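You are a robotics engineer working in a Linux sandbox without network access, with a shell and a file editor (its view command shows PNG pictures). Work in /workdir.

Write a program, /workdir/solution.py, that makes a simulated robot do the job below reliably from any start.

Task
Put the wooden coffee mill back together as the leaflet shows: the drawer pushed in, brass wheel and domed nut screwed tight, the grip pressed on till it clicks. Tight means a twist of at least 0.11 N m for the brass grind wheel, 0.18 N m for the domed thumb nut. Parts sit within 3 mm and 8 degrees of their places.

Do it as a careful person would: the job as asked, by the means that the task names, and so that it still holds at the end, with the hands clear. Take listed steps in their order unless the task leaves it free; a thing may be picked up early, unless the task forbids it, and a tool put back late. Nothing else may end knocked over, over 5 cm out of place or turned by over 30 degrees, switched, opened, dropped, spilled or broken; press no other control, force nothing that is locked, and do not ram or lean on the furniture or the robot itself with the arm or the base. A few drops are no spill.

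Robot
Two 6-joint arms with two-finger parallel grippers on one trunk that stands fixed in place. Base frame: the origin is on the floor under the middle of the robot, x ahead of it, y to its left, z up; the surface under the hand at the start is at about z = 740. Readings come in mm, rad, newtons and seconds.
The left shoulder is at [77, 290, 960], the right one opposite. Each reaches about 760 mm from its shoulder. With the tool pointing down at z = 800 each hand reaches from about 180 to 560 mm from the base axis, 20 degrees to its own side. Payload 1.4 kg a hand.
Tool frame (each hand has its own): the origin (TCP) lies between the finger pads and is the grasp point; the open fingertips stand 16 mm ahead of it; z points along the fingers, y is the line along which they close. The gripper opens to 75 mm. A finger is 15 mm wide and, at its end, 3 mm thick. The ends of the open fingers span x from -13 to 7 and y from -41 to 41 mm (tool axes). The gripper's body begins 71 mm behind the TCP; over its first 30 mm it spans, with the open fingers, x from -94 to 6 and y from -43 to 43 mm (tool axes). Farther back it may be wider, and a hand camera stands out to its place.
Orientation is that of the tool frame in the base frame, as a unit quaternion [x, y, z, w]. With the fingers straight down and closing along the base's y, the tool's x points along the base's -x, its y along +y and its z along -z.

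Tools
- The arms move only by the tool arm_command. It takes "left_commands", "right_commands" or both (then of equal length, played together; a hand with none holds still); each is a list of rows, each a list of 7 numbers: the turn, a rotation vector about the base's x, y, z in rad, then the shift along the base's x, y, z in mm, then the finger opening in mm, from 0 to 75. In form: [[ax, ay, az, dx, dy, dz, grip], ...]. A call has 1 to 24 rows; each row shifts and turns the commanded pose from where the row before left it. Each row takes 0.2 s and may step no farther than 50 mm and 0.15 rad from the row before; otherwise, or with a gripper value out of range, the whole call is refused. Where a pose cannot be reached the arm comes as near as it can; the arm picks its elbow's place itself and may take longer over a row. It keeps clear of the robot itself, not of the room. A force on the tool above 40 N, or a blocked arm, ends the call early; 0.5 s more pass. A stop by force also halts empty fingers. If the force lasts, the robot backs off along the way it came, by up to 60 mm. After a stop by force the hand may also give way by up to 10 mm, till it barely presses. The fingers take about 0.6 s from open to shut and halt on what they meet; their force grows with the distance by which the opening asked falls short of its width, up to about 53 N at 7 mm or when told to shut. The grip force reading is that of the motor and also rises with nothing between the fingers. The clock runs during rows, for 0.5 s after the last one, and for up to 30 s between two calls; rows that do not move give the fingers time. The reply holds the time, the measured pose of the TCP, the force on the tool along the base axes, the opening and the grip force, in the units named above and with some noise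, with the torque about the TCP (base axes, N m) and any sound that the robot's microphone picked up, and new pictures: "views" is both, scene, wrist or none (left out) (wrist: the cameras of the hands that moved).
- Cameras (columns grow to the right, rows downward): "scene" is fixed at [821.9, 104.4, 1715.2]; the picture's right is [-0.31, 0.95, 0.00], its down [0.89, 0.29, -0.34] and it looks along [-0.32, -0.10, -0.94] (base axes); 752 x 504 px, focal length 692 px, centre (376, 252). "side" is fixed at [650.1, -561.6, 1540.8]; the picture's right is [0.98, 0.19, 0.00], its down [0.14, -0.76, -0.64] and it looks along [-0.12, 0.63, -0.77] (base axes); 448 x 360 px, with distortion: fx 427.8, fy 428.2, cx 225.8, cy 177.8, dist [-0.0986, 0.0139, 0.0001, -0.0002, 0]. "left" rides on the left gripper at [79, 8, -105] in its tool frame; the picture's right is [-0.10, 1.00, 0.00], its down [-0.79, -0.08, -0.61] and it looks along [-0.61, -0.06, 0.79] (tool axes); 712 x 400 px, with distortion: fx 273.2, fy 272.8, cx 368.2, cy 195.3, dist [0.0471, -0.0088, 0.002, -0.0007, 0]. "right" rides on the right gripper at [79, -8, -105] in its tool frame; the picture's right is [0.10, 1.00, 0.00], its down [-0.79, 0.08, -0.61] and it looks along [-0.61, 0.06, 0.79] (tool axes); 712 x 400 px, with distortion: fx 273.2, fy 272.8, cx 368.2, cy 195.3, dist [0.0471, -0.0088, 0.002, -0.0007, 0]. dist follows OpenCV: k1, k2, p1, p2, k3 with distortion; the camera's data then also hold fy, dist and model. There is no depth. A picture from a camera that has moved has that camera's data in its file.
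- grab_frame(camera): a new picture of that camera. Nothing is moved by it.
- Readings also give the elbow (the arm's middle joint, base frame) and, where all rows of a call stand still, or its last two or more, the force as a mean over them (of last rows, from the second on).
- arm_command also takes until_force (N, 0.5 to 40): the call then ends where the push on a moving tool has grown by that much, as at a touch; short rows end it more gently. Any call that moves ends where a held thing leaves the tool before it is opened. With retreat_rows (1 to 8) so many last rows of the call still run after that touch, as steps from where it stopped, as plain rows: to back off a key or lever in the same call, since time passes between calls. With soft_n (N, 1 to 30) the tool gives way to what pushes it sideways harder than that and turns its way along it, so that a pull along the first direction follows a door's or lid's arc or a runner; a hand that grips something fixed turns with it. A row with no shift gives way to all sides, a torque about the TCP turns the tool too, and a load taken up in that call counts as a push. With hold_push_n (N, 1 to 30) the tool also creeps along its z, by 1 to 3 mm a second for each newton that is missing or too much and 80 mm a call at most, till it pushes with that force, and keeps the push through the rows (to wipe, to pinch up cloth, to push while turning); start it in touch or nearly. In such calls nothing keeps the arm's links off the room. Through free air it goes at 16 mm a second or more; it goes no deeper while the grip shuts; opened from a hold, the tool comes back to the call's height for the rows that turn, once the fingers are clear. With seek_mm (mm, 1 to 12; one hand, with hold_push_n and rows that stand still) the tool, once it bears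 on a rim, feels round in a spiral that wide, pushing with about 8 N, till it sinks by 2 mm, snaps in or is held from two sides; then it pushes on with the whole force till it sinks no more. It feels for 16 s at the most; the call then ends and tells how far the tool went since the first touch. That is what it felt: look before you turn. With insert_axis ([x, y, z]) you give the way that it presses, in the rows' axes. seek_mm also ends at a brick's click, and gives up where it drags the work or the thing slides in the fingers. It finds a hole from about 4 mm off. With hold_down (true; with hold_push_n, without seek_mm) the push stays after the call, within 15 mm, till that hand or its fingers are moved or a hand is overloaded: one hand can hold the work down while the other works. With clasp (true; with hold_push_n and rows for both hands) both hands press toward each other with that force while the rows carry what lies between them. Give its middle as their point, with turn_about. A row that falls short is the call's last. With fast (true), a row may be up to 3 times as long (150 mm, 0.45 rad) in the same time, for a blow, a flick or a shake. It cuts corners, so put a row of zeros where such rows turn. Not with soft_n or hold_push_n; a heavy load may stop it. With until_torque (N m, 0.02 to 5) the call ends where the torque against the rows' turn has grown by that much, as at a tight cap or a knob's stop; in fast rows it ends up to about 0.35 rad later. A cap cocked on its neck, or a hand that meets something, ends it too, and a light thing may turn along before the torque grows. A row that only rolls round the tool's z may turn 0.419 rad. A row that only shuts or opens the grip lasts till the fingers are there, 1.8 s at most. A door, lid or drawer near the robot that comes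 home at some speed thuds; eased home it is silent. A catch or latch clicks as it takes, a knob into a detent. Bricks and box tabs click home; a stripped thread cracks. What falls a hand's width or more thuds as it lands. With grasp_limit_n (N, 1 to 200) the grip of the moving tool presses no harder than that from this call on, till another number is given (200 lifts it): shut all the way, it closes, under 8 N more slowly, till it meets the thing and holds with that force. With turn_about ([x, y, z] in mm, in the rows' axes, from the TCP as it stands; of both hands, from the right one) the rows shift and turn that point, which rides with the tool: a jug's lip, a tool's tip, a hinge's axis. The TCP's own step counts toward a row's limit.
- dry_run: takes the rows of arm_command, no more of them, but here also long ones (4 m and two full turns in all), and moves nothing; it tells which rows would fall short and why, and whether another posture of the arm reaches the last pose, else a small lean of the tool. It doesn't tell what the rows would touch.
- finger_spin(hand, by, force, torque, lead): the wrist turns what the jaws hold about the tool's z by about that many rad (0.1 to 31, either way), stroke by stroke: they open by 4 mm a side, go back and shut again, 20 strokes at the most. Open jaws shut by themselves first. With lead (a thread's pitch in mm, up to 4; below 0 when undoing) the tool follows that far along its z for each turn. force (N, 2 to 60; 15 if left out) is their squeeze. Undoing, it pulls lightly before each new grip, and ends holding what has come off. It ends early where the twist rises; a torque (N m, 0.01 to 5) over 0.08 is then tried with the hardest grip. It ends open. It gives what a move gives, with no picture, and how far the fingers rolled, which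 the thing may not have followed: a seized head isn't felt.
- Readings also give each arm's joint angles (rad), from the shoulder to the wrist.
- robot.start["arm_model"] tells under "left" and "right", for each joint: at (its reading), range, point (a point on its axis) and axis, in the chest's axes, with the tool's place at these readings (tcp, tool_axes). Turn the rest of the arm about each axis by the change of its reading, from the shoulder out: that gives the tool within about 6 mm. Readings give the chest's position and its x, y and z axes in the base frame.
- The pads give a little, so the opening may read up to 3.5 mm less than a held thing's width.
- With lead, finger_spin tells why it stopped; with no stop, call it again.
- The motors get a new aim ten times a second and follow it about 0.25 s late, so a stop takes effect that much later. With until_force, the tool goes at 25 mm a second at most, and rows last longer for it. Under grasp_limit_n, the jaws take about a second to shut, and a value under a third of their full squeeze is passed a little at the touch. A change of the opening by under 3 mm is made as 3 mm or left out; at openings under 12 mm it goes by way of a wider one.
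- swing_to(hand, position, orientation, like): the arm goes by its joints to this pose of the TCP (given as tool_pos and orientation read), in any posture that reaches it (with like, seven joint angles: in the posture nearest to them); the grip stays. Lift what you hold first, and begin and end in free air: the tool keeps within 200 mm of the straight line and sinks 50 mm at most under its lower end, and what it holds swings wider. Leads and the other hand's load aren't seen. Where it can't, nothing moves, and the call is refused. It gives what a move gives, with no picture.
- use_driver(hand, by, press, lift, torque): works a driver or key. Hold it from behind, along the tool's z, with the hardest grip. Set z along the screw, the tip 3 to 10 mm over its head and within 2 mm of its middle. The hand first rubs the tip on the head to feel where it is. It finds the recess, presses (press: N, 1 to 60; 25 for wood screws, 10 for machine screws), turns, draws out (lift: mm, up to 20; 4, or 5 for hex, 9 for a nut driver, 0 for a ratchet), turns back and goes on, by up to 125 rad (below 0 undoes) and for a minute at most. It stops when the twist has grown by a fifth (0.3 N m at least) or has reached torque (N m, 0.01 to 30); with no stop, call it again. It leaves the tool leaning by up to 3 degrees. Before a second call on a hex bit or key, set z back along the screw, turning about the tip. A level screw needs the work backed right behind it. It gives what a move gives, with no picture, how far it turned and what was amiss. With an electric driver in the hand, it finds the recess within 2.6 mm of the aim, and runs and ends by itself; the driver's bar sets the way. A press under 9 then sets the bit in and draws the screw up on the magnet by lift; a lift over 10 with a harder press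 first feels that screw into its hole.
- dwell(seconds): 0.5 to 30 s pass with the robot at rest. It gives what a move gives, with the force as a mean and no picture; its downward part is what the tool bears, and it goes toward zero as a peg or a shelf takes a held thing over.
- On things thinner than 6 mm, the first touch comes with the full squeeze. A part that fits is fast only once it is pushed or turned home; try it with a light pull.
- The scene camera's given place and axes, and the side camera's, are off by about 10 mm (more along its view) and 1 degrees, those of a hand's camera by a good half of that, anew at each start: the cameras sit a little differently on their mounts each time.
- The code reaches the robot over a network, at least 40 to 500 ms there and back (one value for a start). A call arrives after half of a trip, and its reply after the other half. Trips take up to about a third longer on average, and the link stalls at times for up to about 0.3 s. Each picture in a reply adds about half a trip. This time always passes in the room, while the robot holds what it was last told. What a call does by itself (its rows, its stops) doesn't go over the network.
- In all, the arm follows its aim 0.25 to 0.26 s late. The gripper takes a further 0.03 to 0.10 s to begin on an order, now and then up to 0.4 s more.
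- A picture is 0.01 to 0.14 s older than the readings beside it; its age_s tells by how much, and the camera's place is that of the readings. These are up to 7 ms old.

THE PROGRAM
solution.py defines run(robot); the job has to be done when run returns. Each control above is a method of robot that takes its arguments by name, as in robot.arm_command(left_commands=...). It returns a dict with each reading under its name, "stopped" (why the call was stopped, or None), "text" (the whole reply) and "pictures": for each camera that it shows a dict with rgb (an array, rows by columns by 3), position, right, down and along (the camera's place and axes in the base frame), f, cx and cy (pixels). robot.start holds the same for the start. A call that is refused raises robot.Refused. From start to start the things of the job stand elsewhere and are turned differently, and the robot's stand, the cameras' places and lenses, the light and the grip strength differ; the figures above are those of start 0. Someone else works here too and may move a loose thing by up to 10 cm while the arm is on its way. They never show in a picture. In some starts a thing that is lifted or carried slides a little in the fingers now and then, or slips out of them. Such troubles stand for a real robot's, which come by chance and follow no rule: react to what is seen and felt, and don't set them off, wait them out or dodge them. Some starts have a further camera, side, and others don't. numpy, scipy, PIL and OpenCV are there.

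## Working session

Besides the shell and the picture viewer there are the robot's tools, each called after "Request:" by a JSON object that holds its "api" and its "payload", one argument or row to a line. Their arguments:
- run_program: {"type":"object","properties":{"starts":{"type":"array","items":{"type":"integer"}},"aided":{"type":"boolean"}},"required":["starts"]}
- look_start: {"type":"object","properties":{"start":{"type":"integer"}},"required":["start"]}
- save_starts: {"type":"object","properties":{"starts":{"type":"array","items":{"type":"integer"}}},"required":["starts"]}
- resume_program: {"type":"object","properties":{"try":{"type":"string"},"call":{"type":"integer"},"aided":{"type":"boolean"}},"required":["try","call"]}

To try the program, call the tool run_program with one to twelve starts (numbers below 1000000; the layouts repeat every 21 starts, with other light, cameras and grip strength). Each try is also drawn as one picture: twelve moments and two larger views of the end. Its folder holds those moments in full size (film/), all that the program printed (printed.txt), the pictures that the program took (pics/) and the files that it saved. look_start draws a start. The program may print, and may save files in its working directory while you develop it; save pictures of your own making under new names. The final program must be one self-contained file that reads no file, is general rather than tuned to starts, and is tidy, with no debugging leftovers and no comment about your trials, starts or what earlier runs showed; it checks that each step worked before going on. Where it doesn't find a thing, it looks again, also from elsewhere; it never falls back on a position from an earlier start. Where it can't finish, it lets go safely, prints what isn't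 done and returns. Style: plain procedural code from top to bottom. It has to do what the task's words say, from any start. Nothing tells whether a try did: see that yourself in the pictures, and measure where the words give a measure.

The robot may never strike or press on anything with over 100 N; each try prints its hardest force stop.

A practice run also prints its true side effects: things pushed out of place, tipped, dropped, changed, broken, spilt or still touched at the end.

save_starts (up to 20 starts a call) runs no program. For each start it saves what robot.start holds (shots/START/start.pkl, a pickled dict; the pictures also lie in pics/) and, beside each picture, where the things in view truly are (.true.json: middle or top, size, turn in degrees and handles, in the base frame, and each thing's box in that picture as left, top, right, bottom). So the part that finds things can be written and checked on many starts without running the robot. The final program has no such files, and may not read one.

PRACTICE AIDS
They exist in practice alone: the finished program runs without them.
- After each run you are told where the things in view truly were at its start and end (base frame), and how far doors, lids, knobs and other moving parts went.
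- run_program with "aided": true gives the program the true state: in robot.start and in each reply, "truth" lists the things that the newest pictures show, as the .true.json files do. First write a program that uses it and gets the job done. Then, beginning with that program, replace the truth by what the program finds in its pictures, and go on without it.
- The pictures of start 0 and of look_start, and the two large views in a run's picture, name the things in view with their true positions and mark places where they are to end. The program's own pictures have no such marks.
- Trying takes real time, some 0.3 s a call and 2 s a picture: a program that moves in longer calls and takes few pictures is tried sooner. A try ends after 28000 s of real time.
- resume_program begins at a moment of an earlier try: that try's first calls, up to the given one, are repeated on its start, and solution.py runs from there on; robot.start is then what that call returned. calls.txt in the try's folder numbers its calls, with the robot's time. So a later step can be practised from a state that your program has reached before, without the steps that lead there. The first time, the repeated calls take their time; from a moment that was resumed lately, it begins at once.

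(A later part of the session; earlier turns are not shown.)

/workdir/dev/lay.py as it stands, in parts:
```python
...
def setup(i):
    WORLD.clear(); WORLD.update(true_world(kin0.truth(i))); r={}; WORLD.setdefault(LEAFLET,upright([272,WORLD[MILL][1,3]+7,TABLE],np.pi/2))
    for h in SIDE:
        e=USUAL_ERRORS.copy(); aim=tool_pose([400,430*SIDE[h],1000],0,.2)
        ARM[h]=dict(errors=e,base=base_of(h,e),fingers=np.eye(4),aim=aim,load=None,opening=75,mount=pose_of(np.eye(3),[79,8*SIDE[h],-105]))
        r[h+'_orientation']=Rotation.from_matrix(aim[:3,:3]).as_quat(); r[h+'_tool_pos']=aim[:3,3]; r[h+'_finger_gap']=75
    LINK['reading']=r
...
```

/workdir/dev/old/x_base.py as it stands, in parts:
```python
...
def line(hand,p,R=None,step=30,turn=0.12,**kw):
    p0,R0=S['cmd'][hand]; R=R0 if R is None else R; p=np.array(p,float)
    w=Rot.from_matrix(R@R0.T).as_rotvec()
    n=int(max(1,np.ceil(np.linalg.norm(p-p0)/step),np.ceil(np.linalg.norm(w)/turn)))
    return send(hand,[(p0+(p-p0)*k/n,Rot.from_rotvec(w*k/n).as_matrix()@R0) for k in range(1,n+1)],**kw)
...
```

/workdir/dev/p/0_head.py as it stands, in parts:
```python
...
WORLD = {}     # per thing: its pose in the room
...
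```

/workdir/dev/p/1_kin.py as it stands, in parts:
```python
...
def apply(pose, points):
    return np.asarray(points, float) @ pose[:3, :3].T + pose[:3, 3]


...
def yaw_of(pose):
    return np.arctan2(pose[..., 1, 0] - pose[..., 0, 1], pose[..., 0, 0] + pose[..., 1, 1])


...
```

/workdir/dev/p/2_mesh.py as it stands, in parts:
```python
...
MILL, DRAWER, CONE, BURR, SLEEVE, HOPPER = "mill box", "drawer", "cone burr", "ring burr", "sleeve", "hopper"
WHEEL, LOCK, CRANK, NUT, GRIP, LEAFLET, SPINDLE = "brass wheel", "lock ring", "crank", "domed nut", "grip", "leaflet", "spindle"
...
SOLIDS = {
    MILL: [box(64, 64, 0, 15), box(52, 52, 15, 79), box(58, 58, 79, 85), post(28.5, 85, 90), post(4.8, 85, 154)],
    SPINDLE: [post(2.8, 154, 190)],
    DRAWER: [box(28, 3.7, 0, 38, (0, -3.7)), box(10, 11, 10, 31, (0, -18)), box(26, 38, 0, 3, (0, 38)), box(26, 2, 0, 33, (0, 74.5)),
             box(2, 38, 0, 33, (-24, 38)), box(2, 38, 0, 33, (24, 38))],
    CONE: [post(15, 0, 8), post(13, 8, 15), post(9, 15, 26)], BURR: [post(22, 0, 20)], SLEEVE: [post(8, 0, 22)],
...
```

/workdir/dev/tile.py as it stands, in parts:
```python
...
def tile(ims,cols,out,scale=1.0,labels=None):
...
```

```bash
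cd /workdir/dev; cat p/6_survey.py p/7_handle.py
```

```text
# ---------------------------------------------------------------- getting to know the room

def begin(robot):
    LINK.update(robot=robot, reading=robot.start)
    for hand in SIDE:
        ARM[hand] = {"mount": np.linalg.inv(read_pose(hand)) @ camera_pose(robot.start["pictures"][hand]),
                     "errors": USUAL_ERRORS, "base": base_of(hand, USUAL_ERRORS), "fingers": np.eye(4),
                     "aim": read_pose(hand), "opening": 75.0, "load": None}


def park(hand):
    rest = tool_pose([390, 400 * SIDE[hand], 1020], 0, 20 * DEGREE)
    if np.linalg.norm(step_between(tool_now(hand), rest)[:3]) > 30:
        travel(hand, rest)


def watching(hand, eyes, target, pitches, turns=0.0):
    """Tool poses that put the hand's camera at these places, facing a target."""
    sight = target - eyes
    tools = tool_pose(np.zeros(3), np.arctan2(sight[:, 1], sight[:, 0]) + turns, pitches)
    return shifted(tools, eyes - tools[:, :3, :3] @ eye_of(hand)[:3, 3])


def calibration_views(hand, count=17):
    """Pictures of the work from postures that are as unlike as can be."""
    random, target = np.random.default_rng(1), WORLD[MILL][:3, 3] + 70 * UP
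    eyes = random.uniform([370, 30, 830], [660, 340, 1060], (2500, 3)) * [1, SIDE[hand], 1]
    sight = target - eyes
    pitches = np.arctan2(np.hypot(*sight.T[:2]), -sight[:, 2]) + random.uniform(-38, -10, len(eyes)) * DEGREE
    tools = watching(hand, eyes, target, pitches, random.uniform(-0.45, 0.45, len(eyes)))
    tools = (tools @ upright(np.zeros(3), random.uniform(-0.25, 0.25, len(eyes))))[abs(pitches - 0.45) < 0.53]
    tools = tools[room_for(hand, tools, hand_balls(hand, 75), solids_but()) > 32]
    links = link_joints(hand, tools) * [1.5, 1, 1, 1, 1, 0.7]
    chosen = [0]
    while len(chosen) < count:
        chosen.append(int(cdist(links, links[chosen]).min(1).argmax()))
    views, last = [], chosen[0]
    while chosen:
        last = chosen.pop(int(cdist(links[[last]], links[chosen]).argmin()))
        travel(hand, tools[last], margin=24, opening=(75, 45, 20)[len(views) % 3], rest=2)
        views.append(look(hand))
    park(hand)
    return views


def find_fingers(hand, views):
    """Finds where the fingers stand before the hand's camera."""
    fingers, camera = np.eye(4), mount_of(hand, ARM[hand]["errors"])
    trust = 1 / np.r_[1.5, 1.5, 1.5, np.full(3, 0.3 * DEGREE)] ** 2
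    for reach in (6, 4, 3, 2, 1.5, 1.5):
        system, pull = np.diag(trust), -trust * step_between(np.eye(4), fingers)
        for view in views:
            view = {**view, "pose": camera}
            places = {side: np.linalg.inv(camera) @ pose for side, pose in finger_poses(fingers, view["gap"]).items()}
            for side, place in places.items():
                shape = {**FINGERS[side], "sharp": FINGERS[side]["sharp"] & False}
                index = outline(view, shape, place, [apply(places[-side], FINGERS[-side]["triangles"])])
                index = index[shape["points"][index, 2] > -35]
                if len(index) > 4:
                    points, offset, rate, weight = edge_rows(view, shape, camera @ place, index, reach)
                    rows = np.c_[rate, np.cross(points, rate)]
                    system += rows.T @ (rows * weight[:, None]) / len(views)
                    pull += rows.T @ (weight * offset) / len(views)
        fingers = nudged(fingers, np.linalg.solve(system, pull))
    ARM[hand]["fingers"] = fingers


def survey():
    """Calibrates both arms and sets the room's frame level with the mill's foot; returns the pictures taken."""
    views = [view for hand in SIDE for view in calibration_views(hand)]
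    agreeing = calibrate(views)
    for hand in SIDE:
        own = [view for view in views if view["camera"] == hand]
        if sum(count > 25 for view, count in zip(views, agreeing) if view["camera"] == hand) < 9:
            raise Trouble(f"the {hand} arm could not be calibrated")
        find_fingers(hand, own)
    views = [placed_view(view, view["pose"]) for view in views]

    mill, _ = best_place(views[::2], MILL, [WORLD[MILL] @ upright(np.zeros(3), turn) for turn in np.arange(-2, 3) * 2 * DEGREE],
                         grid(24, 3, np.arange(-12, 13, 3)))
    loose = np.r_[5, 5, 5, np.full(3, 2 * DEGREE)]
    poses, quality, _ = fit(views, {MILL: mill}, {MILL: loose}, (8, 6, 4, 3, 2, 2, 1.5, 1.2), POSE_SLACK / 4)
    if quality[MILL][0] < 0.5:
        raise Trouble("the hand cameras do not find the mill")
    WORLD[MILL] = upright([*WORLD[MILL][:2, 3], TABLE], yaw_of(poses[MILL]))
    change = WORLD[MILL] @ np.linalg.inv(poses[MILL])
    for hand in SIDE:
        ARM[hand]["base"] = change @ ARM[hand]["base"]
    return [placed_view(view, change @ view["pose"]) for view in views]


# ---------------------------------------------------------------- taking and placing

CORNER = np.array([5.0, 0.0, 15.0])  # the lowest point of leaning fingers, in the tool's axes
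# Per thing: where that corner takes it, and its width there. The mill is taken by its collar, the drawer by front and knob.
GRASP = {MILL: 86.5 * UP, DRAWER: np.array([2, -14.6, 17.5]), CONE: 15.5 * UP, BURR: 8 * UP, SLEEVE: 7 * UP, HOPPER: 41 * UP,
         WHEEL: 3 * UP, LOCK: 2 * UP, CRANK: 8.5 * UP, NUT: 3 * UP, GRIP: 19 * UP}
WIDTH = {MILL: 57, DRAWER: 29, CONE: 18, BURR: 44, SLEEVE: 16, HOPPER: 20, WHEEL: 31, LOCK: 24, CRANK: 22, NUT: 26, GRIP: 29}
# Per part: how high its foot stands on the mill when it is just set on, and when it is home.
SET_ON = {CONE: 85.0, BURR: 85.0, SLEEVE: 111.0, HOPPER: 91.0, WHEEL: 151.0, LOCK: 153.4, CRANK: 161.5, NUT: 183.0, GRIP: 173.0}
HOME = {**SET_ON, WHEEL: 141.0, NUT: 177.5, GRIP: 169.0}
SPINDLE_TOP, PIN_TOP, THREAD_PITCH = 190.0, 183.5, 1.5
TWIST = {WHEEL: 0.2, NUT: 0.28}  # N m
HEADINGS, PITCHES = np.meshgrid(np.arange(0, 360, 5) * DEGREE, np.arange(26, 60, 3) * DEGREE)
STANDING = np.r_[8, 8, 0.3, 1e-3, 1e-3, 0.1]
IN_HAND = np.r_[3, 3, 3, np.full(3, 3 * DEGREE)]


def seat_pose(name, height, turn=0.0):
    """A part's pose at some height over its seat, turned from the way the mill stands."""
    x, y = apply(WORLD[CRANK], PIN)[:2] if name == GRIP else WORLD[SPINDLE][:2, 3]
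    return upright([x, y, WORLD[MILL][2, 3] + height], yaw_of(WORLD[MILL]) + turn)


def height_of(name):
    return WORLD[name][2, 3] - WORLD[MILL][2, 3]


def tip_for(name):
    return PIN_TOP if name == GRIP else SPINDLE_TOP


def heading_of(tool):
    return np.arctan2(-tool[0, 1], tool[1, 1])


def grasp_pose(name, pose, heading, pitch):
    """The tool's pose for taking a part that stands at this pose, with the heading counted from the part's own."""
    return tool_pose(pose[..., :3, :3] @ GRASP[name] + pose[..., :3, 3], yaw_of(pose) + heading, pitch) @ upright(-CORNER)


def tool_for(hand, pose):
    """The tool's pose that puts the held part at this pose."""
    return pose @ np.linalg.inv(ARM[hand]["load"][1])


def ease_of(hand, name, pose, lifts, but=()):
    """For each pitch and heading, how well the hand holds a thing at this pose and at some heights above it; below 0, it cannot."""
    suits = {MILL: PITCHES > 46 * DEGREE, DRAWER: (HEADINGS == 0) & (PITCHES < 54 * DEGREE),
             HOPPER: abs(np.sin(HEADINGS)) < 0.55}.get(name, PITCHES > 0)
    tools = grasp_pose(name, pose, HEADINGS[suits], PITCHES[suits])
    balls, solids = hand_balls(hand, WIDTH[name] + 14), solids_but(name, *but)
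    room = np.min([room_for(hand, shifted(tools, lift * UP), balls, solids, False) for lift in lifts], axis=0)
    links = link_joints(hand, tools)
    ease = np.full(HEADINGS.shape, -1000.0)
    ease[suits] = np.where(room > 1.5, 100 + 3 * np.minimum(room, 6) + np.minimum(room, 20) + 0.03 * SIDE[hand] * pose[1, 3]
                           - 8 * (links[:, 4] ** 2 + links[:, 5] ** 2) - 60 * (PITCHES[suits] - 0.72) ** 2, room - 900)
    return ease - 30 * np.sin(HEADINGS) ** 2 * (name == HOPPER)


def choose_grasp(name):
    """The hand, its pose for taking a part, and how that part is then best turned on its seat."""
    turns = {CRANK: [0], HOPPER: [0, 36]}.get(name, range(72))
    best = None
    for hand in SIDE:
        taking = ease_of(hand, name, WORLD[name], (0, 40))
        placing = ease_of(hand, name, seat_pose(name, SET_ON[name]), (0, tip_for(name) + 22 - SET_ON[name]))
        if name in TWIST:
            placing = np.min([np.roll(placing, step, axis=1) for step in range(15)], axis=0)
        ease = np.array([taking + np.roll(placing, -turn, axis=1) for turn in turns])
        turn, row, column = np.unravel_index(ease.argmax(), ease.shape)
        if best is None or ease.max() > best[0]:
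            best = (ease.max(), hand, grasp_pose(name, WORLD[name], HEADINGS[row, column], PITCHES[row, column]), HEADINGS[0, turns[turn]])
    if best[0] < 0:
        raise Trouble(f"no hand can take the {name}")
    return best[1:]


def move_mill(pose):
    change = pose @ np.linalg.inv(WORLD[MILL])
    for name in [MILL] + MOUNTED:
        WORLD[name] = change @ WORLD[name]


def refit(views, spreads, reaches=(5, 4, 3, 2, 1.5, 1.2)):
    """Updates the poses of some things from pictures; returns the least share of an outline that was found."""
    spreads = {name: spread * [1, 1, 1, 1, 1, 1 if name in (MILL, DRAWER, HOPPER, CRANK, LEAFLET) else 0.01] for name, spread in spreads.items()}
    poses, quality, _ = fit(views, {name: WORLD[name] for name in spreads}, spreads, reaches)
    if MILL in poses:
        move_mill(poses[MILL])
    WORLD.update(poses)
    return min(share for share, _ in quality.values())


def take(hand, name, tool):
    """Picks a standing part up, after a close look at where it stands."""
    arm, hold = ARM[hand], np.linalg.inv(tool) @ WORLD[name]
    park(OTHER[hand])
    travel(hand, shifted(tool, 40 * UP), opening=75, rest=2)
    view = look(hand)
    refit([view], {name: STANDING * [0.3, 0.3, 1, 1, 1, 1]})
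    shot('take', view)
    tool = WORLD[name] @ np.linalg.inv(hold)
    glide(hand, shifted(tool, 4 * UP), 10, opening=WIDTH[name] + 14)
    glide(hand, tool, 3)
    settle(hand, tool, 1.0, 1.0, 4)
    send(hand, [], 0, rest=2, grasp_limit_n=200)
    print('   shut', (tool_now(hand) - tool)[:3, 3], gap_of(hand))
    arm["load"] = name, np.linalg.inv(tool_now(hand)) @ WORLD[name]
    glide(hand, shifted(tool, 40 * UP), 12)


def watch(hand, target, across):
    """Brings the hand's camera to where it sees a target from nearby, at about a right angle to a heading."""
    random = np.random.default_rng(2)
    bearings, slopes = random.uniform(-np.pi, np.pi, 1500), random.uniform(5, 40, 1500) * DEGREE
    distances = random.uniform(190, 280, 1500)
    eyes = target + distances[:, None] * (np.sin(slopes)[:, None] * UP - np.cos(slopes)[:, None] * level(bearings))
    tools = watching(hand, eyes, target, np.pi / 2 - slopes - random.uniform(18, 36, 1500) * DEGREE)
    links = link_joints(hand, tools)
    merit = (np.minimum(room_for(hand, tools, hand_balls(hand, 75), solids_but()), 45) - 60 * np.cos(bearings - across) ** 2
             - 0.1 * distances - 20 * abs(slopes - 0.3) - 8 * (links[:, 4] ** 2 + links[:, 5] ** 2))
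    travel(hand, tools[merit.argmax()], opening=75, rest=2)


def inspect_hold(hand):
    """Finds, with both hand cameras, how the held part sits in the fingers and where its seat is."""
    name = ARM[hand]["load"][0]
    views = [look(hand), look(OTHER[hand])]
    before = WORLD[name]
    share = refit(views, {name: IN_HAND, (CRANK if name == GRIP else SPINDLE): STANDING * [0.2, 0.2, 1, 1, 1, 0.5]}, (7, 5, 4, 3, 2, 1.5, 1.2))
    ARM[hand]["load"] = name, np.linalg.inv(tool_now(hand)) @ WORLD[name]
    d = step_between(before, WORLD[name]); print('   hold', name, '%.2f' % share, d[:3], 'off axis', (WORLD[name] - seat_pose(name, 0))[:3, 3], 'lean %.1f' % np.degrees(lean_of(WORLD[name])), 'tip', (WORLD[SPINDLE] - WORLD[MILL])[:3, 3])
    shot('hold', *views)
    return share


def lower(hand, name, turn):
    """Lets the held part down over the spindle or the pin, as far as it goes; returns whether it is set on."""
    tip, floor = tip_for(name), SET_ON[name]
    heights = np.r_[tip + 1.5, np.arange(tip - 6, floor, -10), floor - 2]
    for height in heights[heights < height_of(name)]:
        glide(hand, tool_for(hand, seat_pose(name, height, turn)), 4)
        print('    %.0f' % height, (WORLD[name] - seat_pose(name, height))[:3, 3], end='')
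        if height_of(name) > height + 4:
            break
    print()
    return height_of(name) < floor + 3


def set_on(hand, name, turn):
    """Carries the held part to the mill and sets it on."""
    tip = tip_for(name)
    travel(hand, tool_for(hand, seat_pose(name, tip + 24, turn)), 20)
    glide(hand, tool_for(hand, seat_pose(name, tip + 9, turn)), 6)
    watch(OTHER[hand], seat_pose(name, tip - 15)[:3, 3], heading_of(tool_now(hand)))
    for attempt in range(4):
        inspect_hold(hand)
        settle(hand, tool_for(hand, seat_pose(name, tip + 7, turn)), 1.0, 2.0, 3)
        if lower(hand, name, turn):
            return
        glide(hand, shifted(tool_now(hand), 9 * UP), 4)
    raise Trouble(f"the {name} does not go on")


def let_go(hand, name):
    """Opens the fingers and lifts them clear of the part."""
    ARM[hand]["load"] = None
    MOUNTED.append(name)
    send(hand, [], WIDTH[name] + 11)
    tool = tool_now(hand)
    glide(hand, shifted(tool, max(WORLD[MILL][2, 3] + 205 - apply(tool, CORNER)[2], 28) * UP), 14)


# ---------------------------------------------------------------- screwing

def stroke(name, height, headings, pitch):
    """Tool poses round a part on the spindle, from one heading in the room to another."""
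    return grasp_pose(name, seat_pose(name, height + 2), np.linspace(*headings, 30) - yaw_of(WORLD[MILL]), pitch)


def widest_stroke(hand, name):
    """The pitch and the two headings between which the hand turns a part on the spindle."""
    seat = seat_pose(name, HOME[name] + 2)
    easy = ease_of(hand, name, seat, (0, 12)) - 1000 * (range_left(hand, link_joints(hand, grasp_pose(name, seat, HEADINGS, PITCHES))) < 0.2)
    for steps in range(21, 7, -1):
        span = np.min([np.roll(easy, step, axis=1) for step in range(steps + 1)], axis=0) - 30 * PITCHES
        if span.max() > 0:
            row, column = np.unravel_index(span.argmax(), span.shape)
            first = wrapped(HEADINGS[row, column] + yaw_of(WORLD[MILL]))
            return PITCHES[row, column], first, first - steps * HEADINGS[0, 1]
    raise Trouble(f"the {hand} hand has no room to turn the {name}")


def twist(hand, name):
    """Turns the gripped part slowly with the hardest grip; returns whether its twist stopped the hand."""
    send(hand, [], 0, rest=2, grasp_limit_n=200)
    aims = [swung(ARM[hand]["aim"], WORLD[SPINDLE][:3, 3], -step * DEGREE) for step in range(1, 21)]
    h0 = heading_of(tool_now(hand))
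    stopped = send(hand, aims, until_torque=TWIST[name])
    print('   twist %.1f' % np.degrees(heading_of(tool_now(hand)) - h0), wrench(hand))
    return stopped


def screw(hand, name):
    """Runs a part that is set on down its thread with a grip that slips, then tightens it."""
    park(OTHER[hand])
    tool = tool_now(hand)
    follow(hand, np.array([swung(tool, WORLD[SPINDLE][:3, 3], angle) for angle in np.linspace(0, -65 * DEGREE, 20)]), push=np.r_[-2 * UP, 0, 0, 0])
    tr(name, 'first')
    ARM[hand]["load"] = None
    pitch, first, last = widest_stroke(hand, name)
    print('   strokes', np.degrees([pitch, first, last]))
    height = SET_ON[name] - 1.5
    for count in range(45):
        follow(hand, stroke(name, height, (heading_of(tool_now(hand)), first), pitch), opening=WIDTH[name] + 12)
        near = height < HOME[name] + 2
        follow(hand, stroke(name, height, (first, last + 22 * DEGREE * near), pitch), opening=0, grasp_limit_n=9)
        if near and twist(hand, name):
            tr(name, 'tight %d' % count)
            WORLD[name] = seat_pose(name, HOME[name])
            return
        if name == NUT: tr(name, count)
        height = max(height - THREAD_PITCH * (first - last) / (2 * np.pi), HOME[name])
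    raise Trouble(f"the {name} does not get tight")
```

```bash
cd /workdir/dev; cat h.py mk.sh e5.py e14.py e15.py lay.py t11.py tile.py
```

```text
# ================= DEV HARNESS
import pickle,glob,os,time,sys,traceback
np.set_printoptions(precision=1,suppress=True,linewidth=190)
NAMES={'table mill box':MILL,'grounds tray':DRAWER,'cone burr':CONE,'ring burr':BURR,'white sleeve':SLEEVE,'green hopper':HOPPER,'brass grind wheel':WHEEL,'red lock ring':LOCK,'black crank':CRANK,'domed thumb nut':NUT,'wooden crank grip':GRIP,'leaflet':LEAFLET}
ORIGIN={CRANK:[-38,0,0],DRAWER:[0,-23.6,0]}
DEV={'truth':{},'calls':0,'verbose':False,'n':0}
def note_truth(r):
    t=r.get('truth')
    if t:
        for x in (t['things'] if isinstance(t,dict) else t):
            if x['name'] in NAMES and not (x['name']=='leaflet' and x['centre'][1]<-400): DEV['truth'][NAMES[x['name']]]=x
def true_world():
    return {n:upright([*t['centre'][:2],t['foot_top_z'][0]],np.radians(t['yaw']))@upright(ORIGIN.get(n,[0,0,0])) for n,t in DEV['truth'].items()}
class Proxy:
    def __init__(s,r): s.r=r; s.start=r.start; s.Refused=r.Refused; note_truth(r.start)
    def __getattr__(s,k):
        def f(**kw):
            DEV['calls']+=1; r=getattr(s.r,k)(**kw); note_truth(r)
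            if r.get('stopped'): print('   [%d] STOP'%DEV['calls'],str(r['stopped'])[:200])
            ex={k:v for k,v in r.items() if k not in('pictures','text','truth','stopped','time_s','taken','stops so far','chest position','chest axes') and not k.startswith(('left_','right_')) and 'joints allow' not in k and 'stopped in' not in k and 'hardest press' not in k}
            if ex: print('   [%d]'%DEV['calls'],str(ex)[:300])
            return r
        return f
def slim(v): return {k:x for k,x in v.items() if k not in('image','slope')}
def fat(v): v['image']=cv2.GaussianBlur(v['rgb'].astype(np.float32),(0,0),0.6); return v
def checkpoint(name,**more):
    LINK['reading']=r=LINK['robot'].dwell(seconds=0.5)
    pickle.dump(dict(ARM=ARM,WORLD=WORLD,MOUNTED=MOUNTED,LINK={k:v for k,v in LINK.items() if k not in('robot','reading')},reading={k:v for k,v in r.items() if k!='pictures'},DEV=DEV,name=name,more=more),open(f'ck_{name}.pkl','wb'))
    print('CK',name,'call',DEV['calls'],'t',r['time_s'],'cpu %.0f'%time.process_time())
def restore(robot):
    if robot.start['time_s']==0: return None
    best=None
    for f in glob.glob('/workdir/runs/*/ck_*.pkl'):
        c=pickle.load(open(f,'rb')); r=c['reading']
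        d=abs(r['time_s']-robot.start['time_s'])+sum(abs(np.subtract(r[h+'_tool_pos'],robot.start[h+'_tool_pos'])).sum() for h in SIDE)
        if best is None or d<best[0]: best=d,c,f
    d,c,f=best; print('restored',f,'diff %.2f'%d); ARM.update(c['ARM']); WORLD.update(c['WORLD']); LINK.update(c['LINK']); DEV.update(c['DEV']); LINK.update(robot=robot,reading=robot.start); WORLD.setdefault(SPINDLE,WORLD[MILL]); MOUNTED[:]=c.get('MOUNTED',[SPINDLE]); return c['name']
def overlay(v,poses=None,g=0.7):
    poses=poses or WORLD; im=(255*(v['rgb'][...,::-1]/255.)**g).astype(np.uint8); im=cv2.resize(im,None,fx=2,fy=2,interpolation=cv2.INTER_CUBIC); inv=np.linalg.inv(v['pose'])
    for n,P in poses.items():
        i=seen_edges(v,n,P,{**WORLD,**poses})
        for p in to_pixels(v,apply(inv@P,SHAPES[n]['points'][i]))*2+.5: cv2.circle(im,(int(p[0]*8),int(p[1]*8)),7,(255,0,255),-1,cv2.LINE_AA,3)
    return im
def shot(tag,*views):
    for v in views: DEV['n']+=1; cv2.imwrite(f"ov_{DEV['n']:03d}_{tag}_{v['camera']}.jpg",overlay(v))
def rep(hand,tag=''):
    T=tool_now(hand); r=LINK['reading']; d=step_between(ARM[hand]['aim'],read_pose(hand))
    print(' ',tag,hand[0],'p',T[:3,3],'lag',d[:3],np.degrees(d[3:]),'F',force_on(hand),'T',np.round(np.array(r[hand+'_torque'])*100),'gap',r[hand+'_finger_gap'],r[hand+'_grasp_force'])
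def compare(names=None):
    T=true_world(); G=WORLD[MILL]@np.linalg.inv(T[MILL])
    for n in names or WORLD:
        if n in T and n in WORLD: print('   %-12s'%n,WORLD[n][:3,3],'err',WORLD[n][:3,3]-T[n][:3,3],'yaw %.1f/%.0f'%(np.degrees(yaw_of(WORLD[n])),DEV['truth'][n]['yaw']),'lean %.1f/%s'%(np.degrees(lean_of(WORLD[n])),DEV['truth'][n]['tilt']))
def jrep(h,tag=''):
    j,l=posture(h); r=LINK['reading']
    print(tag,'p',tool_now(h)[:3,3],'jlag',np.degrees(l),'F',force_on(h),'T',np.round(np.array(r[h+'_torque'])*100),'gap',r[h+'_finger_gap'],r[h+'_grasp_force'])
def tr(name,tag=''):
    r=LINK['robot'].grab_frame(camera='scene'); T=true_world(); t=DEV['truth'][name]
    print('   TRUE',tag,name.split()[-1],apply(np.linalg.inv(T[MILL]),T[name][:3,3]),t['yaw'],t['tilt'],'| mill',T[MILL][:2,3],DEV['truth'][MILL]['yaw'],DEV['truth'][MILL]['tilt'],'| est',apply(np.linalg.inv(WORLD[MILL]),WORLD[name][:3,3]))
def wrench(hand):
    j,l=posture(hand); J=jacobian(hand,j); w=np.linalg.solve(J,l*STIFFNESS)
    return 'lag %s T %s F %s'%(np.round(np.degrees(l)*10),np.round(np.array(LINK['reading'][hand+'_torque'])*100),force_on(hand))
def put(name):
    LINK['robot'].grab_frame(camera='scene'); T=true_world()
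    if np.linalg.norm((T[name]-WORLD[name])[:2,3])>6: print('MOVED',name); WORLD[name]=T[name]
    hand,tool,turn=choose_grasp(name)
    print(name,hand,'heading %.0f pitch %.0f'%(np.degrees(heading_of(tool)),np.degrees(np.arccos(-tool[2,2]))),'cpu %.0f'%time.process_time())
    take(hand,name,tool)
    if gap_of(hand)<5:
        print('EMPTY'); ARM[hand]['load']=None; park(hand); WORLD[name]=T[name]; return put(name)
    set_on(hand,name,turn); tr(name); return hand,turn
#!/bin/bash
cd /workdir/dev; cat "$@" > ../solution.py; python3 -m py_compile ../solution.py && echo built
STANDING=np.r_[8,8,0.3,1e-3,1e-3,0.1]
def run(robot):
    robot=Proxy(robot); begin(robot)
    for h in SIDE: glide(h,tool_pose(tool_now(h)[:3,3]+[30,0,35],0,20*DEGREE),25)
    WORLD.update(true_world()); WORLD.setdefault(LEAFLET,upright([272,0,TABLE],np.pi/2))
    for h in SIDE: park(h)
    scene=look('scene'); WORLD.update(true_world())
    views=survey()
    pickle.dump([slim(v) for v in views+[scene]],open('views.pkl','wb'))
    for h in SIDE: e=ARM[h]['errors']; d=step_between(np.eye(4),ARM[h]['fingers']); print(h,np.degrees(e[OFFSET]),e[MOUNT][:3],'fingers',d[:3],np.degrees(d[3:]))
    poses,q,_=fit(views,dict(WORLD),{n:STANDING for n in WORLD},(8,6,4,3,2,1.5,1.2),POSE_SLACK/4); WORLD.update(poses); print({k:round(v[0],2) for k,v in q.items()})
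    compare(); shot('cal',*views[::6]); checkpoint('cal')
def run(robot):
    robot=Proxy(robot); done=restore(robot); hand='left'
    glide(hand,shifted(tool_now(hand),-4*UP),3); tr(GRIP)
    let_go(hand,GRIP); tr(GRIP); park('right')
    top=seat_pose(GRIP,HOME[GRIP]+37.2+2)[:3,3]
    H,P=np.meshgrid(np.radians(np.arange(-90,91,5)),np.radians(np.arange(10,46,2)))
    tools=tool_pose(top,H,P)@upright(-CORNER); links=link_joints(hand,tools)
    room=room_for(hand,tools,hand_balls(hand,0),solids_but(GRIP))
    motors=motor_joints(hand,links); pushed=motors+(jacobian(hand,motors)@np.r_[0,0,-30,0,0,0])/STIFFNESS
    merit=np.minimum(room,15)+100*np.minimum(np.minimum(range_left(hand,links),range_left(hand,pushed)),0.25)-40*P-30*links[...,4]**2
    k=np.unravel_index(merit.argmax(),merit.shape); tool=tools[k]; print(np.degrees([H[k],P[k]]),room[k],motors[k]*100,pushed[k]*100)
    travel(hand,shifted(tool,25*UP),opening=0,grasp_limit_n=10); glide(hand,shifted(tool,5*UP),5); settle(hand,shifted(tool,4*UP),0.8,1.5,3)
    glide(hand,tool,3)
    for F in (2,4,6,9,12,15,18,22,26,30):
        a=aims_for(hand,tool,np.r_[0,0,-F,0,0,0])
        send(hand,paced(chain(hand,np.linspace(unchain(hand,ARM[hand]['aim']),a,12))[0],6),rest=2)
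        d=step_between(tool,tool_now(hand)); print(F,d[:3],np.degrees(d[3:]),force_on(hand)); tr(GRIP)
    a=aims_for(hand,tool); send(hand,paced(chain(hand,np.linspace(unchain(hand,ARM[hand]['aim']),a,12))[0],15),rest=2)
    glide(hand,shifted(tool,25*UP)); tr(GRIP); tr(CRANK)
GRASP[MILL]=(86.5,57)
def shift_mill(goal):
    best=None
    for hand in SIDE:
        balls, solids = hand_balls(hand, 72), solids_but(MILL,SPINDLE)
        tools=[grasp_pose(MILL,pose,HEADINGS,PITCHES) for pose in (WORLD[MILL],goal)]
        room=np.min([room_for(hand,shifted(t,l*UP),balls,solids,False) for t in tools for l in (0,30)],axis=0)
        links=link_joints(hand,tools[0])**2+link_joints(hand,tools[1])**2
        merit=np.minimum(room,25)-8*(links[...,4]+links[...,5])-60*abs(PITCHES-47*DEGREE)-1000*(PITCHES<46*DEGREE)
        k=np.unravel_index(merit.argmax(),merit.shape)
        if best is None or merit[k]>best[0]: best=merit[k],hand,tools[0][k],tools[1][k]
    _,hand,a,b=best; print(hand,np.degrees(heading_of(a)),np.degrees(heading_of(b)))
    park(OTHER[hand]); travel(hand,shifted(a,25*UP-45*level(heading_of(a))),opening=75); glide(hand,shifted(a,12*UP)); glide(hand,a,3); settle(hand,a,1,0.8,4)
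    send(hand,[],0,rest=2,grasp_limit_n=200); print('shut',gap_of(hand)); tr(MILL)
    hold=np.linalg.inv(tool_now(hand))@WORLD[MILL]; b=goal@np.linalg.inv(hold)
    follow(hand,between(tool_now(hand),b),5,push=np.r_[2*UP,0,0,0])
    move_mill(tool_now(hand)@hold); d=step_between(goal,WORLD[MILL]); print(d[:3],np.degrees(d[3:]),wrench(hand)); tr(MILL)
    follow(hand,between(tool_now(hand),tool_now(hand)),5,opening=75); tr(MILL)
    T=tool_now(hand); glide(hand,shifted(T,12*UP),5);glide(hand,shifted(T,30*UP-45*level(heading_of(T))))
    move_mill(upright([*WORLD[MILL][:2,3],TABLE],yaw_of(WORLD[MILL])))
    v=look(hand); print(refit([v],{MILL:STANDING},(9,7,5,3,2,1.5))); shot('mill',v); compare([MILL]); park(hand)
def run(robot):
    robot=Proxy(robot); done=restore(robot)
    shift_mill(upright([500,0,TABLE],50*DEGREE))
    checkpoint('turned')
    hand='right'; target=apply(WORLD[MILL],[0,-52,30]); random=np.random.default_rng(0)
    eyes=random.uniform([500,-330,800],[700,-60,900],(3000,3)); sight=target-eyes
    tools=watching(hand,eyes,target,np.arctan2(np.hypot(*sight.T[:2]),-sight[:,2])-random.uniform(15,36,3000)*DEGREE)
    ok=room_for(hand,tools,hand_balls(hand,75),solids_but())>15
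    facing=(sight@WORLD[MILL][:3,1])/np.linalg.norm(sight,axis=1)**1.7
    for k in np.argsort(-facing*ok)[[0,6,15]]:
        travel(hand,tools[k],opening=75,rest=2); v=look(hand); poses,q,c=fit([v],{MILL:WORLD[MILL]},{MILL:STANDING}); shot('slot',v)
        pickle.dump((slim(v),poses[MILL],c[0]),open('slot%d.pkl'%k,'wb'))
from core import *; load_core(globals())
import kin0
np.set_printoptions(precision=1,suppress=True,linewidth=170)
NAMES={'table mill box':MILL,'grounds tray':DRAWER,'cone burr':CONE,'ring burr':BURR,'white sleeve':SLEEVE,'green hopper':HOPPER,'brass grind wheel':WHEEL,'red lock ring':LOCK,'black crank':CRANK,'domed thumb nut':NUT,'wooden crank grip':GRIP,'leaflet':LEAFLET}
ORIGIN={CRANK:[-38,0,0],DRAWER:[0,-23.6,0]}
def true_world(T):
    return {NAMES[n]:upright([*t['centre'][:2],TABLE],np.radians(t['yaw']))@upright(ORIGIN.get(NAMES[n],[0,0,0])) for n,t in T.items() if n in NAMES}
def setup(i):
    WORLD.clear(); WORLD.update(true_world(kin0.truth(i))); r={}; WORLD.setdefault(LEAFLET,upright([272,WORLD[MILL][1,3]+7,TABLE],np.pi/2))
    for h in SIDE:
        e=USUAL_ERRORS.copy(); aim=tool_pose([400,430*SIDE[h],1000],0,.2)
        ARM[h]=dict(errors=e,base=base_of(h,e),fingers=np.eye(4),aim=aim,load=None,opening=75,mount=pose_of(np.eye(3),[79,8*SIDE[h],-105]))
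        r[h+'_orientation']=Rotation.from_matrix(aim[:3,:3]).as_quat(); r[h+'_tool_pos']=aim[:3,3]; r[h+'_finger_gap']=75
    LINK['reading']=r
if __name__=='__main__':
    G={CONE:(20,18),BURR:(10,44),SLEEVE:(12,16),WHEEL:(3,32),LOCK:(2,24),NUT:(3,26),GRIP:(20,29)}
    for i in range(20):
        setup(i); out=f'{i:2d} mill {WORLD[MILL][:2,3]} lf {WORLD[LEAFLET][:2,3]}'
        for n,(z,w) in G.items():
            best=[]
            for h in SIDE:
                H,P=np.meshgrid(np.radians(np.arange(-110,111,5)),np.radians(np.arange(25,61,5)))
                T=tool_pose(WORLD[n][:3,3]+[0,0,z],H,P)@upright([-3,0,-14])
                room=room_for(h,T,hand_balls(h,w+16),solids_but(n),False); k=np.unravel_index(room.argmax(),room.shape); best.append(((room>5).sum(),room[k],h[0],np.degrees(H[k]),np.degrees(P[k])))
            b=max(best); out+=' |%s %d %.0f %s'%(n.split()[-1][:4] if n!=CONE else 'cone',*b[:3])
        near=min((distance_to([(WORLD[n]@l,hf,r) for l,hf,r in SOLIDS[n]],WORLD[MILL][:3,3]+[0,0,7]),n) for n in WORLD if n!=MILL)
        print(out,'near %.0f %s'%near)
from lay import *
for i in range(20):
    setup(i); WORLD[SPINDLE]=WORLD[MILL]; out='%2d %s %.0f'%(i,WORLD[MILL][:2,3],np.degrees(yaw_of(WORLD[MILL])))
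    for n in (DRAWER,CONE,BURR,SLEEVE,HOPPER,WHEEL,LOCK,CRANK,NUT,GRIP):
        e=max(ease_of(h,n,WORLD[n],(0,40)).max() for h in SIDE)
        if e<118:
            e2=max(ease_of(h,n,WORLD[n],(0,40),(MILL,SPINDLE)).max() for h in SIDE); e3=max(ease_of(h,n,WORLD[n],(0,40),(LEAFLET,)).max() for h in SIDE)
            e4=max(ease_of(h,n,WORLD[n],(0,40),[k for k in WORLD if k not in (MILL,SPINDLE,LEAFLET)]).max() for h in SIDE)
            out+=' | %s %s %.0f nomill %.0f noleaf %.0f noparts %.0f'%(n[-5:],WORLD[n][:2,3].round(),e,e2,e3,e4)
    print(out)
import sys,cv2,numpy as np
def tile(ims,cols,out,scale=1.0,labels=None):
    h=max(i.shape[0] for i in ims); w=max(i.shape[1] for i in ims)
    rows=-(-len(ims)//cols); T=np.zeros((rows*h,cols*w,3),np.uint8)
    for k,im in enumerate(ims):
        im=im.copy()
        if labels: cv2.putText(im,str(labels[k]),(4,16),0,0.5,(0,255,255),1)
        T[k//cols*h:k//cols*h+im.shape[0],k%cols*w:k%cols*w+im.shape[1]]=im
    if scale!=1: T=cv2.resize(T,None,fx=scale,fy=scale,interpolation=cv2.INTER_CUBIC if scale>1 else cv2.INTER_AREA)
    cv2.imwrite(out,T)
def gam(im,g=0.6): return (255*(im/255.)**g).astype(np.uint8)
if __name__=='__main__':
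    cols=int(sys.argv[1]); sc=float(sys.argv[2]); g=float(sys.argv[3])
    tile([gam(cv2.imread(f),g) for f in sys.argv[4:]],cols,'/workdir/v/a.png',sc,[f.split('/')[-1][:-4] for f in sys.argv[4:]])
```

View /workdir/start0/pics/000_scene.png

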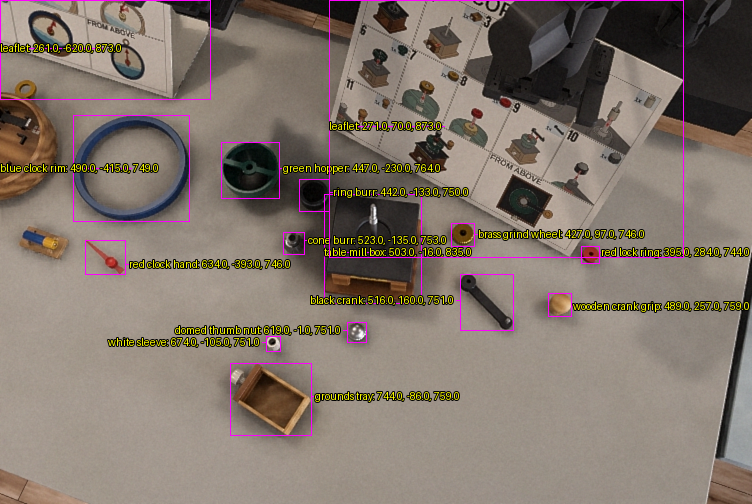

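```bash
cd /workdir; ls shots/0 shots/0/pics; cat shots/0/pics/*scene.true.json | head -c 2500; ls runs; df -h /workdir | tail -1; cat dev/kin0.py | head -30; cat dev/core.py
```

```text
shots/0:
pics
start.pkl

shots/0/pics:
000_left.json
000_left.png
000_left.true.json
000_right.json
000_right.png
000_right.true.json
000_scene.json
000_scene.png
000_scene.true.json
000_side.json
000_side.png
000_side.true.json
{"time_s": 0.0, "things": [{"name": "table mill box", "centre": [503.0, -16.0, 835.0], "size": [128.0, 128.0, 190.0], "yaw": 102.0, "tilt": 0, "foot_top_z": [740.0, 930.0], "box": [324, 194, 421, 303]}, {"name": "cone burr", "centre": [523.0, -135.0, 753.0], "size": [30.0, 30.0, 26.0], "yaw": 94.0, "tilt": 0, "foot_top_z": [740.0, 766.0], "box": [283, 232, 304, 254]}, {"name": "ring burr", "centre": [442.0, -133.0, 750.0], "size": [44.0, 43.0, 20.0], "yaw": 84.0, "tilt": 0, "foot_top_z": [740.0, 760.0], "box": [299, 179, 329, 211]}, {"name": "white sleeve", "centre": [674.0, -105.0, 751.0], "size": [16.0, 16.0, 22.0], "yaw": 97.0, "tilt": 0, "foot_top_z": [740.0, 762.0], "box": [266, 336, 280, 351]}, {"name": "green hopper", "centre": [447.0, -230.0, 764.0], "size": [84.0, 82.0, 49.0], "yaw": 93.0, "tilt": 0, "foot_top_z": [740.0, 789.0], "box": [221, 142, 279, 198]}, {"name": "red lock ring", "centre": [395.0, 284.0, 744.0], "size": [24.0, 24.0, 8.0], "yaw": 73.0, "tilt": 0, "foot_top_z": [740.0, 748.0], "box": [581, 246, 599, 263]}, {"name": "black crank", "centre": [516.0, 160.0, 751.0], "size": [98.0, 22.0, 22.0], "yaw": 61.0, "tilt": 0, "foot_top_z": [740.0, 762.0], "box": [460, 274, 513, 330]}, {"name": "grounds tray", "centre": [744.0, -86.0, 759.0], "size": [56.0, 106.0, 38.0], "yaw": -12.0, "tilt": 0, "foot_top_z": [740.0, 778.0], "box": [230, 363, 311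, 435]}, {"name": "brass grind wheel", "centre": [427.0, 97.0, 746.0], "size": [32.0, 32.0, 12.0], "yaw": 78.0, "tilt": 0, "foot_top_z": [740.0, 752.0], "box": [451, 223, 474, 246]}, {"name": "domed thumb nut", "centre": [619.0, -1.0, 751.0], "size": [26.0, 26.0, 22.0], "yaw": 74.0, "tilt": 0, "foot_top_z": [740.0, 761.0], "box": [347, 322, 366, 342]}, {"name": "wooden crank grip", "centre": [489.0, 257.0, 759.0], "size": [29.0, 29.0, 37.0], "yaw": 98.0, "tilt": 0, "foot_top_z": [740.0, 777.0], "box": [548, 293, 571, 316]}, {"name": "leaflet", "centre": [271.0, 70.0, 873.0], "size": [420.0, 193.0, 265.0], "yaw": 78.0, "tilt": 0, "foot_top_z": [740.0, 1005.0], "box": [329, 0, 683, 257]}, {"name": "blue clock rim", "centre": [490.0, -415.0, 749.0], "size": [172.0, 172.0, 18.0], "yaw": 90.0, "tilt": 0, "foot_top_z": [740.0, 758.0], "box": [73, 115, 189, 221]}, {"name": "leaflet", "centre": [261.0, -620.0, 873.0], "size": [420.0, 193.0, 265.0], "yaw": 90.0, "tilt": 0, "foot_top_z": [740.0, 1005.0], "box": [0, 0, 210, 99]}, {"name": "red clock hand", "centre": [634.0, -393.0, 746.0], "size": [15.0, 78.0, 002_start0
003_start3
004_start3
005_start3
005_start7
006_start1
006_start7
006_start8
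007_start3
008_start1
008_start7
009_start1
009_start7
010_start1
010_start7
011_start7
012_start7
013_start7
014_start7
015_start1
016_start1
017_start1
018_start1
019_start1
020_start1
021_start1
022_start1
023_start1
024_start1
025_start1
026_start1
027_start1
028_start1
029_start1
030_start1
/dev/vda        252G  2.7G   79G   4% /
import numpy as np, pickle, json
from scipy.spatial.transform import Rotation as Rot
def load(i): return pickle.load(open(f'/workdir/shots/{i}/start.pkl','rb'))
def truth(i):
    T={}
    for c in ['scene','left','right','side']:
        try:
            for t in json.load(open(f'/workdir/shots/{i}/pics/000_{c}.true.json'))['things']:
                n=t['name']
                if n=='leaflet' and t['centre'][1]<-400: n='leaflet2'
                T[n]=t
        except FileNotFoundError: pass
    return T
def fk(m,q):
    R=np.eye(3); t=np.zeros(3); pts=[];axs=[]
    for a,p,w,x in zip(m['at'],m['point'],m['axis'],q):
        p=np.array(p);w=np.array(w)
        pts.append(R@p+t); axs.append(R@w)
        if np.linalg.norm(w)<.5: continue
        r=Rot.from_rotvec(w/np.linalg.norm(w)*(x-a)).as_matrix()
        t=t+R@(p-r@p); R=R@r
    return R@np.array(m['tcp'])+t, R@np.array(m['tool_axes']).T, np.array(pts), np.array(axs)
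if __name__=='__main__':
    np.set_printoptions(precision=2,suppress=True,linewidth=150)
    for i in (0,1,5):
        s=load(i)
        for h in ('left','right'):
            m=s['arm_model'][h]
            p,R,pts,axs=fk(m,[0,0,0,np.pi/2,np.pi/2,np.pi/2,0])
            print(i,h,p,R.ravel()); print(pts.ravel()); print(axs.ravel())
import glob,os,pickle,sys,time,json
def load_core(G,names=None):
    for f in sorted(glob.glob('/workdir/dev/p/*.py')):
        if names is None or os.path.basename(f)[0] in names: exec(compile(open(f).read(),f,'exec'),G)
```

```bash
cd /workdir/dev; cat > maps.py <<'E'
from lay import *
import tile as TL
def draw_map(title='',extra=None,S=0.8):
    W,H=int(760*S),int(620*S); im=np.full((H,W,3),235,np.uint8)
    def px(p): return (int((380-p[1])*S),int((830-p[0])*S))
    for x in range(300,900,100): cv2.line(im,px((x,400)),px((x,-400)),(200,200,200),1)
    for y in range(-300,400,100): cv2.line(im,px((200,y)),px((900,y)),(200,200,200),1)
    for n,P in WORLD.items():
        for l,h,r in SOLIDS[n][:(2 if n==LEAFLET else 9)][(1 if n==LEAFLET else 0):]:
            Q=P@l
            if r>0: cv2.circle(im,px(Q[:2,3]),int(r*S),(0,0,0),1)
            else: cv2.polylines(im,[np.array([px(apply(Q,[a*h[0],b*h[1],0])) for a,b in((1,1),(1,-1),(-1,-1),(-1,1))])],True,(0,0,0),1)
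        if n!=SPINDLE: cv2.putText(im,{CONE:'cone',BURR:'burr'}.get(n,n.split()[-1][:4] if n!=LOCK else 'lock'),px(P[:2,3]),0,0.4,(200,0,0),1)
    cv2.line(im,px(apply(WORLD[MILL],[0,-52,0])),px(apply(WORLD[MILL],[0,-180,0])),(0,0,255),1)
    if extra: extra(im,px)
    cv2.putText(im,title,(5,15),0,0.5,(0,100,0),2)
    return im
if __name__=='__main__':
    ims=[]
    for i in range(20):
        setup(i); ims.append(draw_map('%d mill %.0f %.0f yaw %.0f'%(i,*WORLD[MILL][:2,3],np.degrees(yaw_of(WORLD[MILL]))),S=0.62))
    TL.tile(ims,4,'/workdir/v/a.png')
E
python3 maps.py
```

```text
(no output)
```

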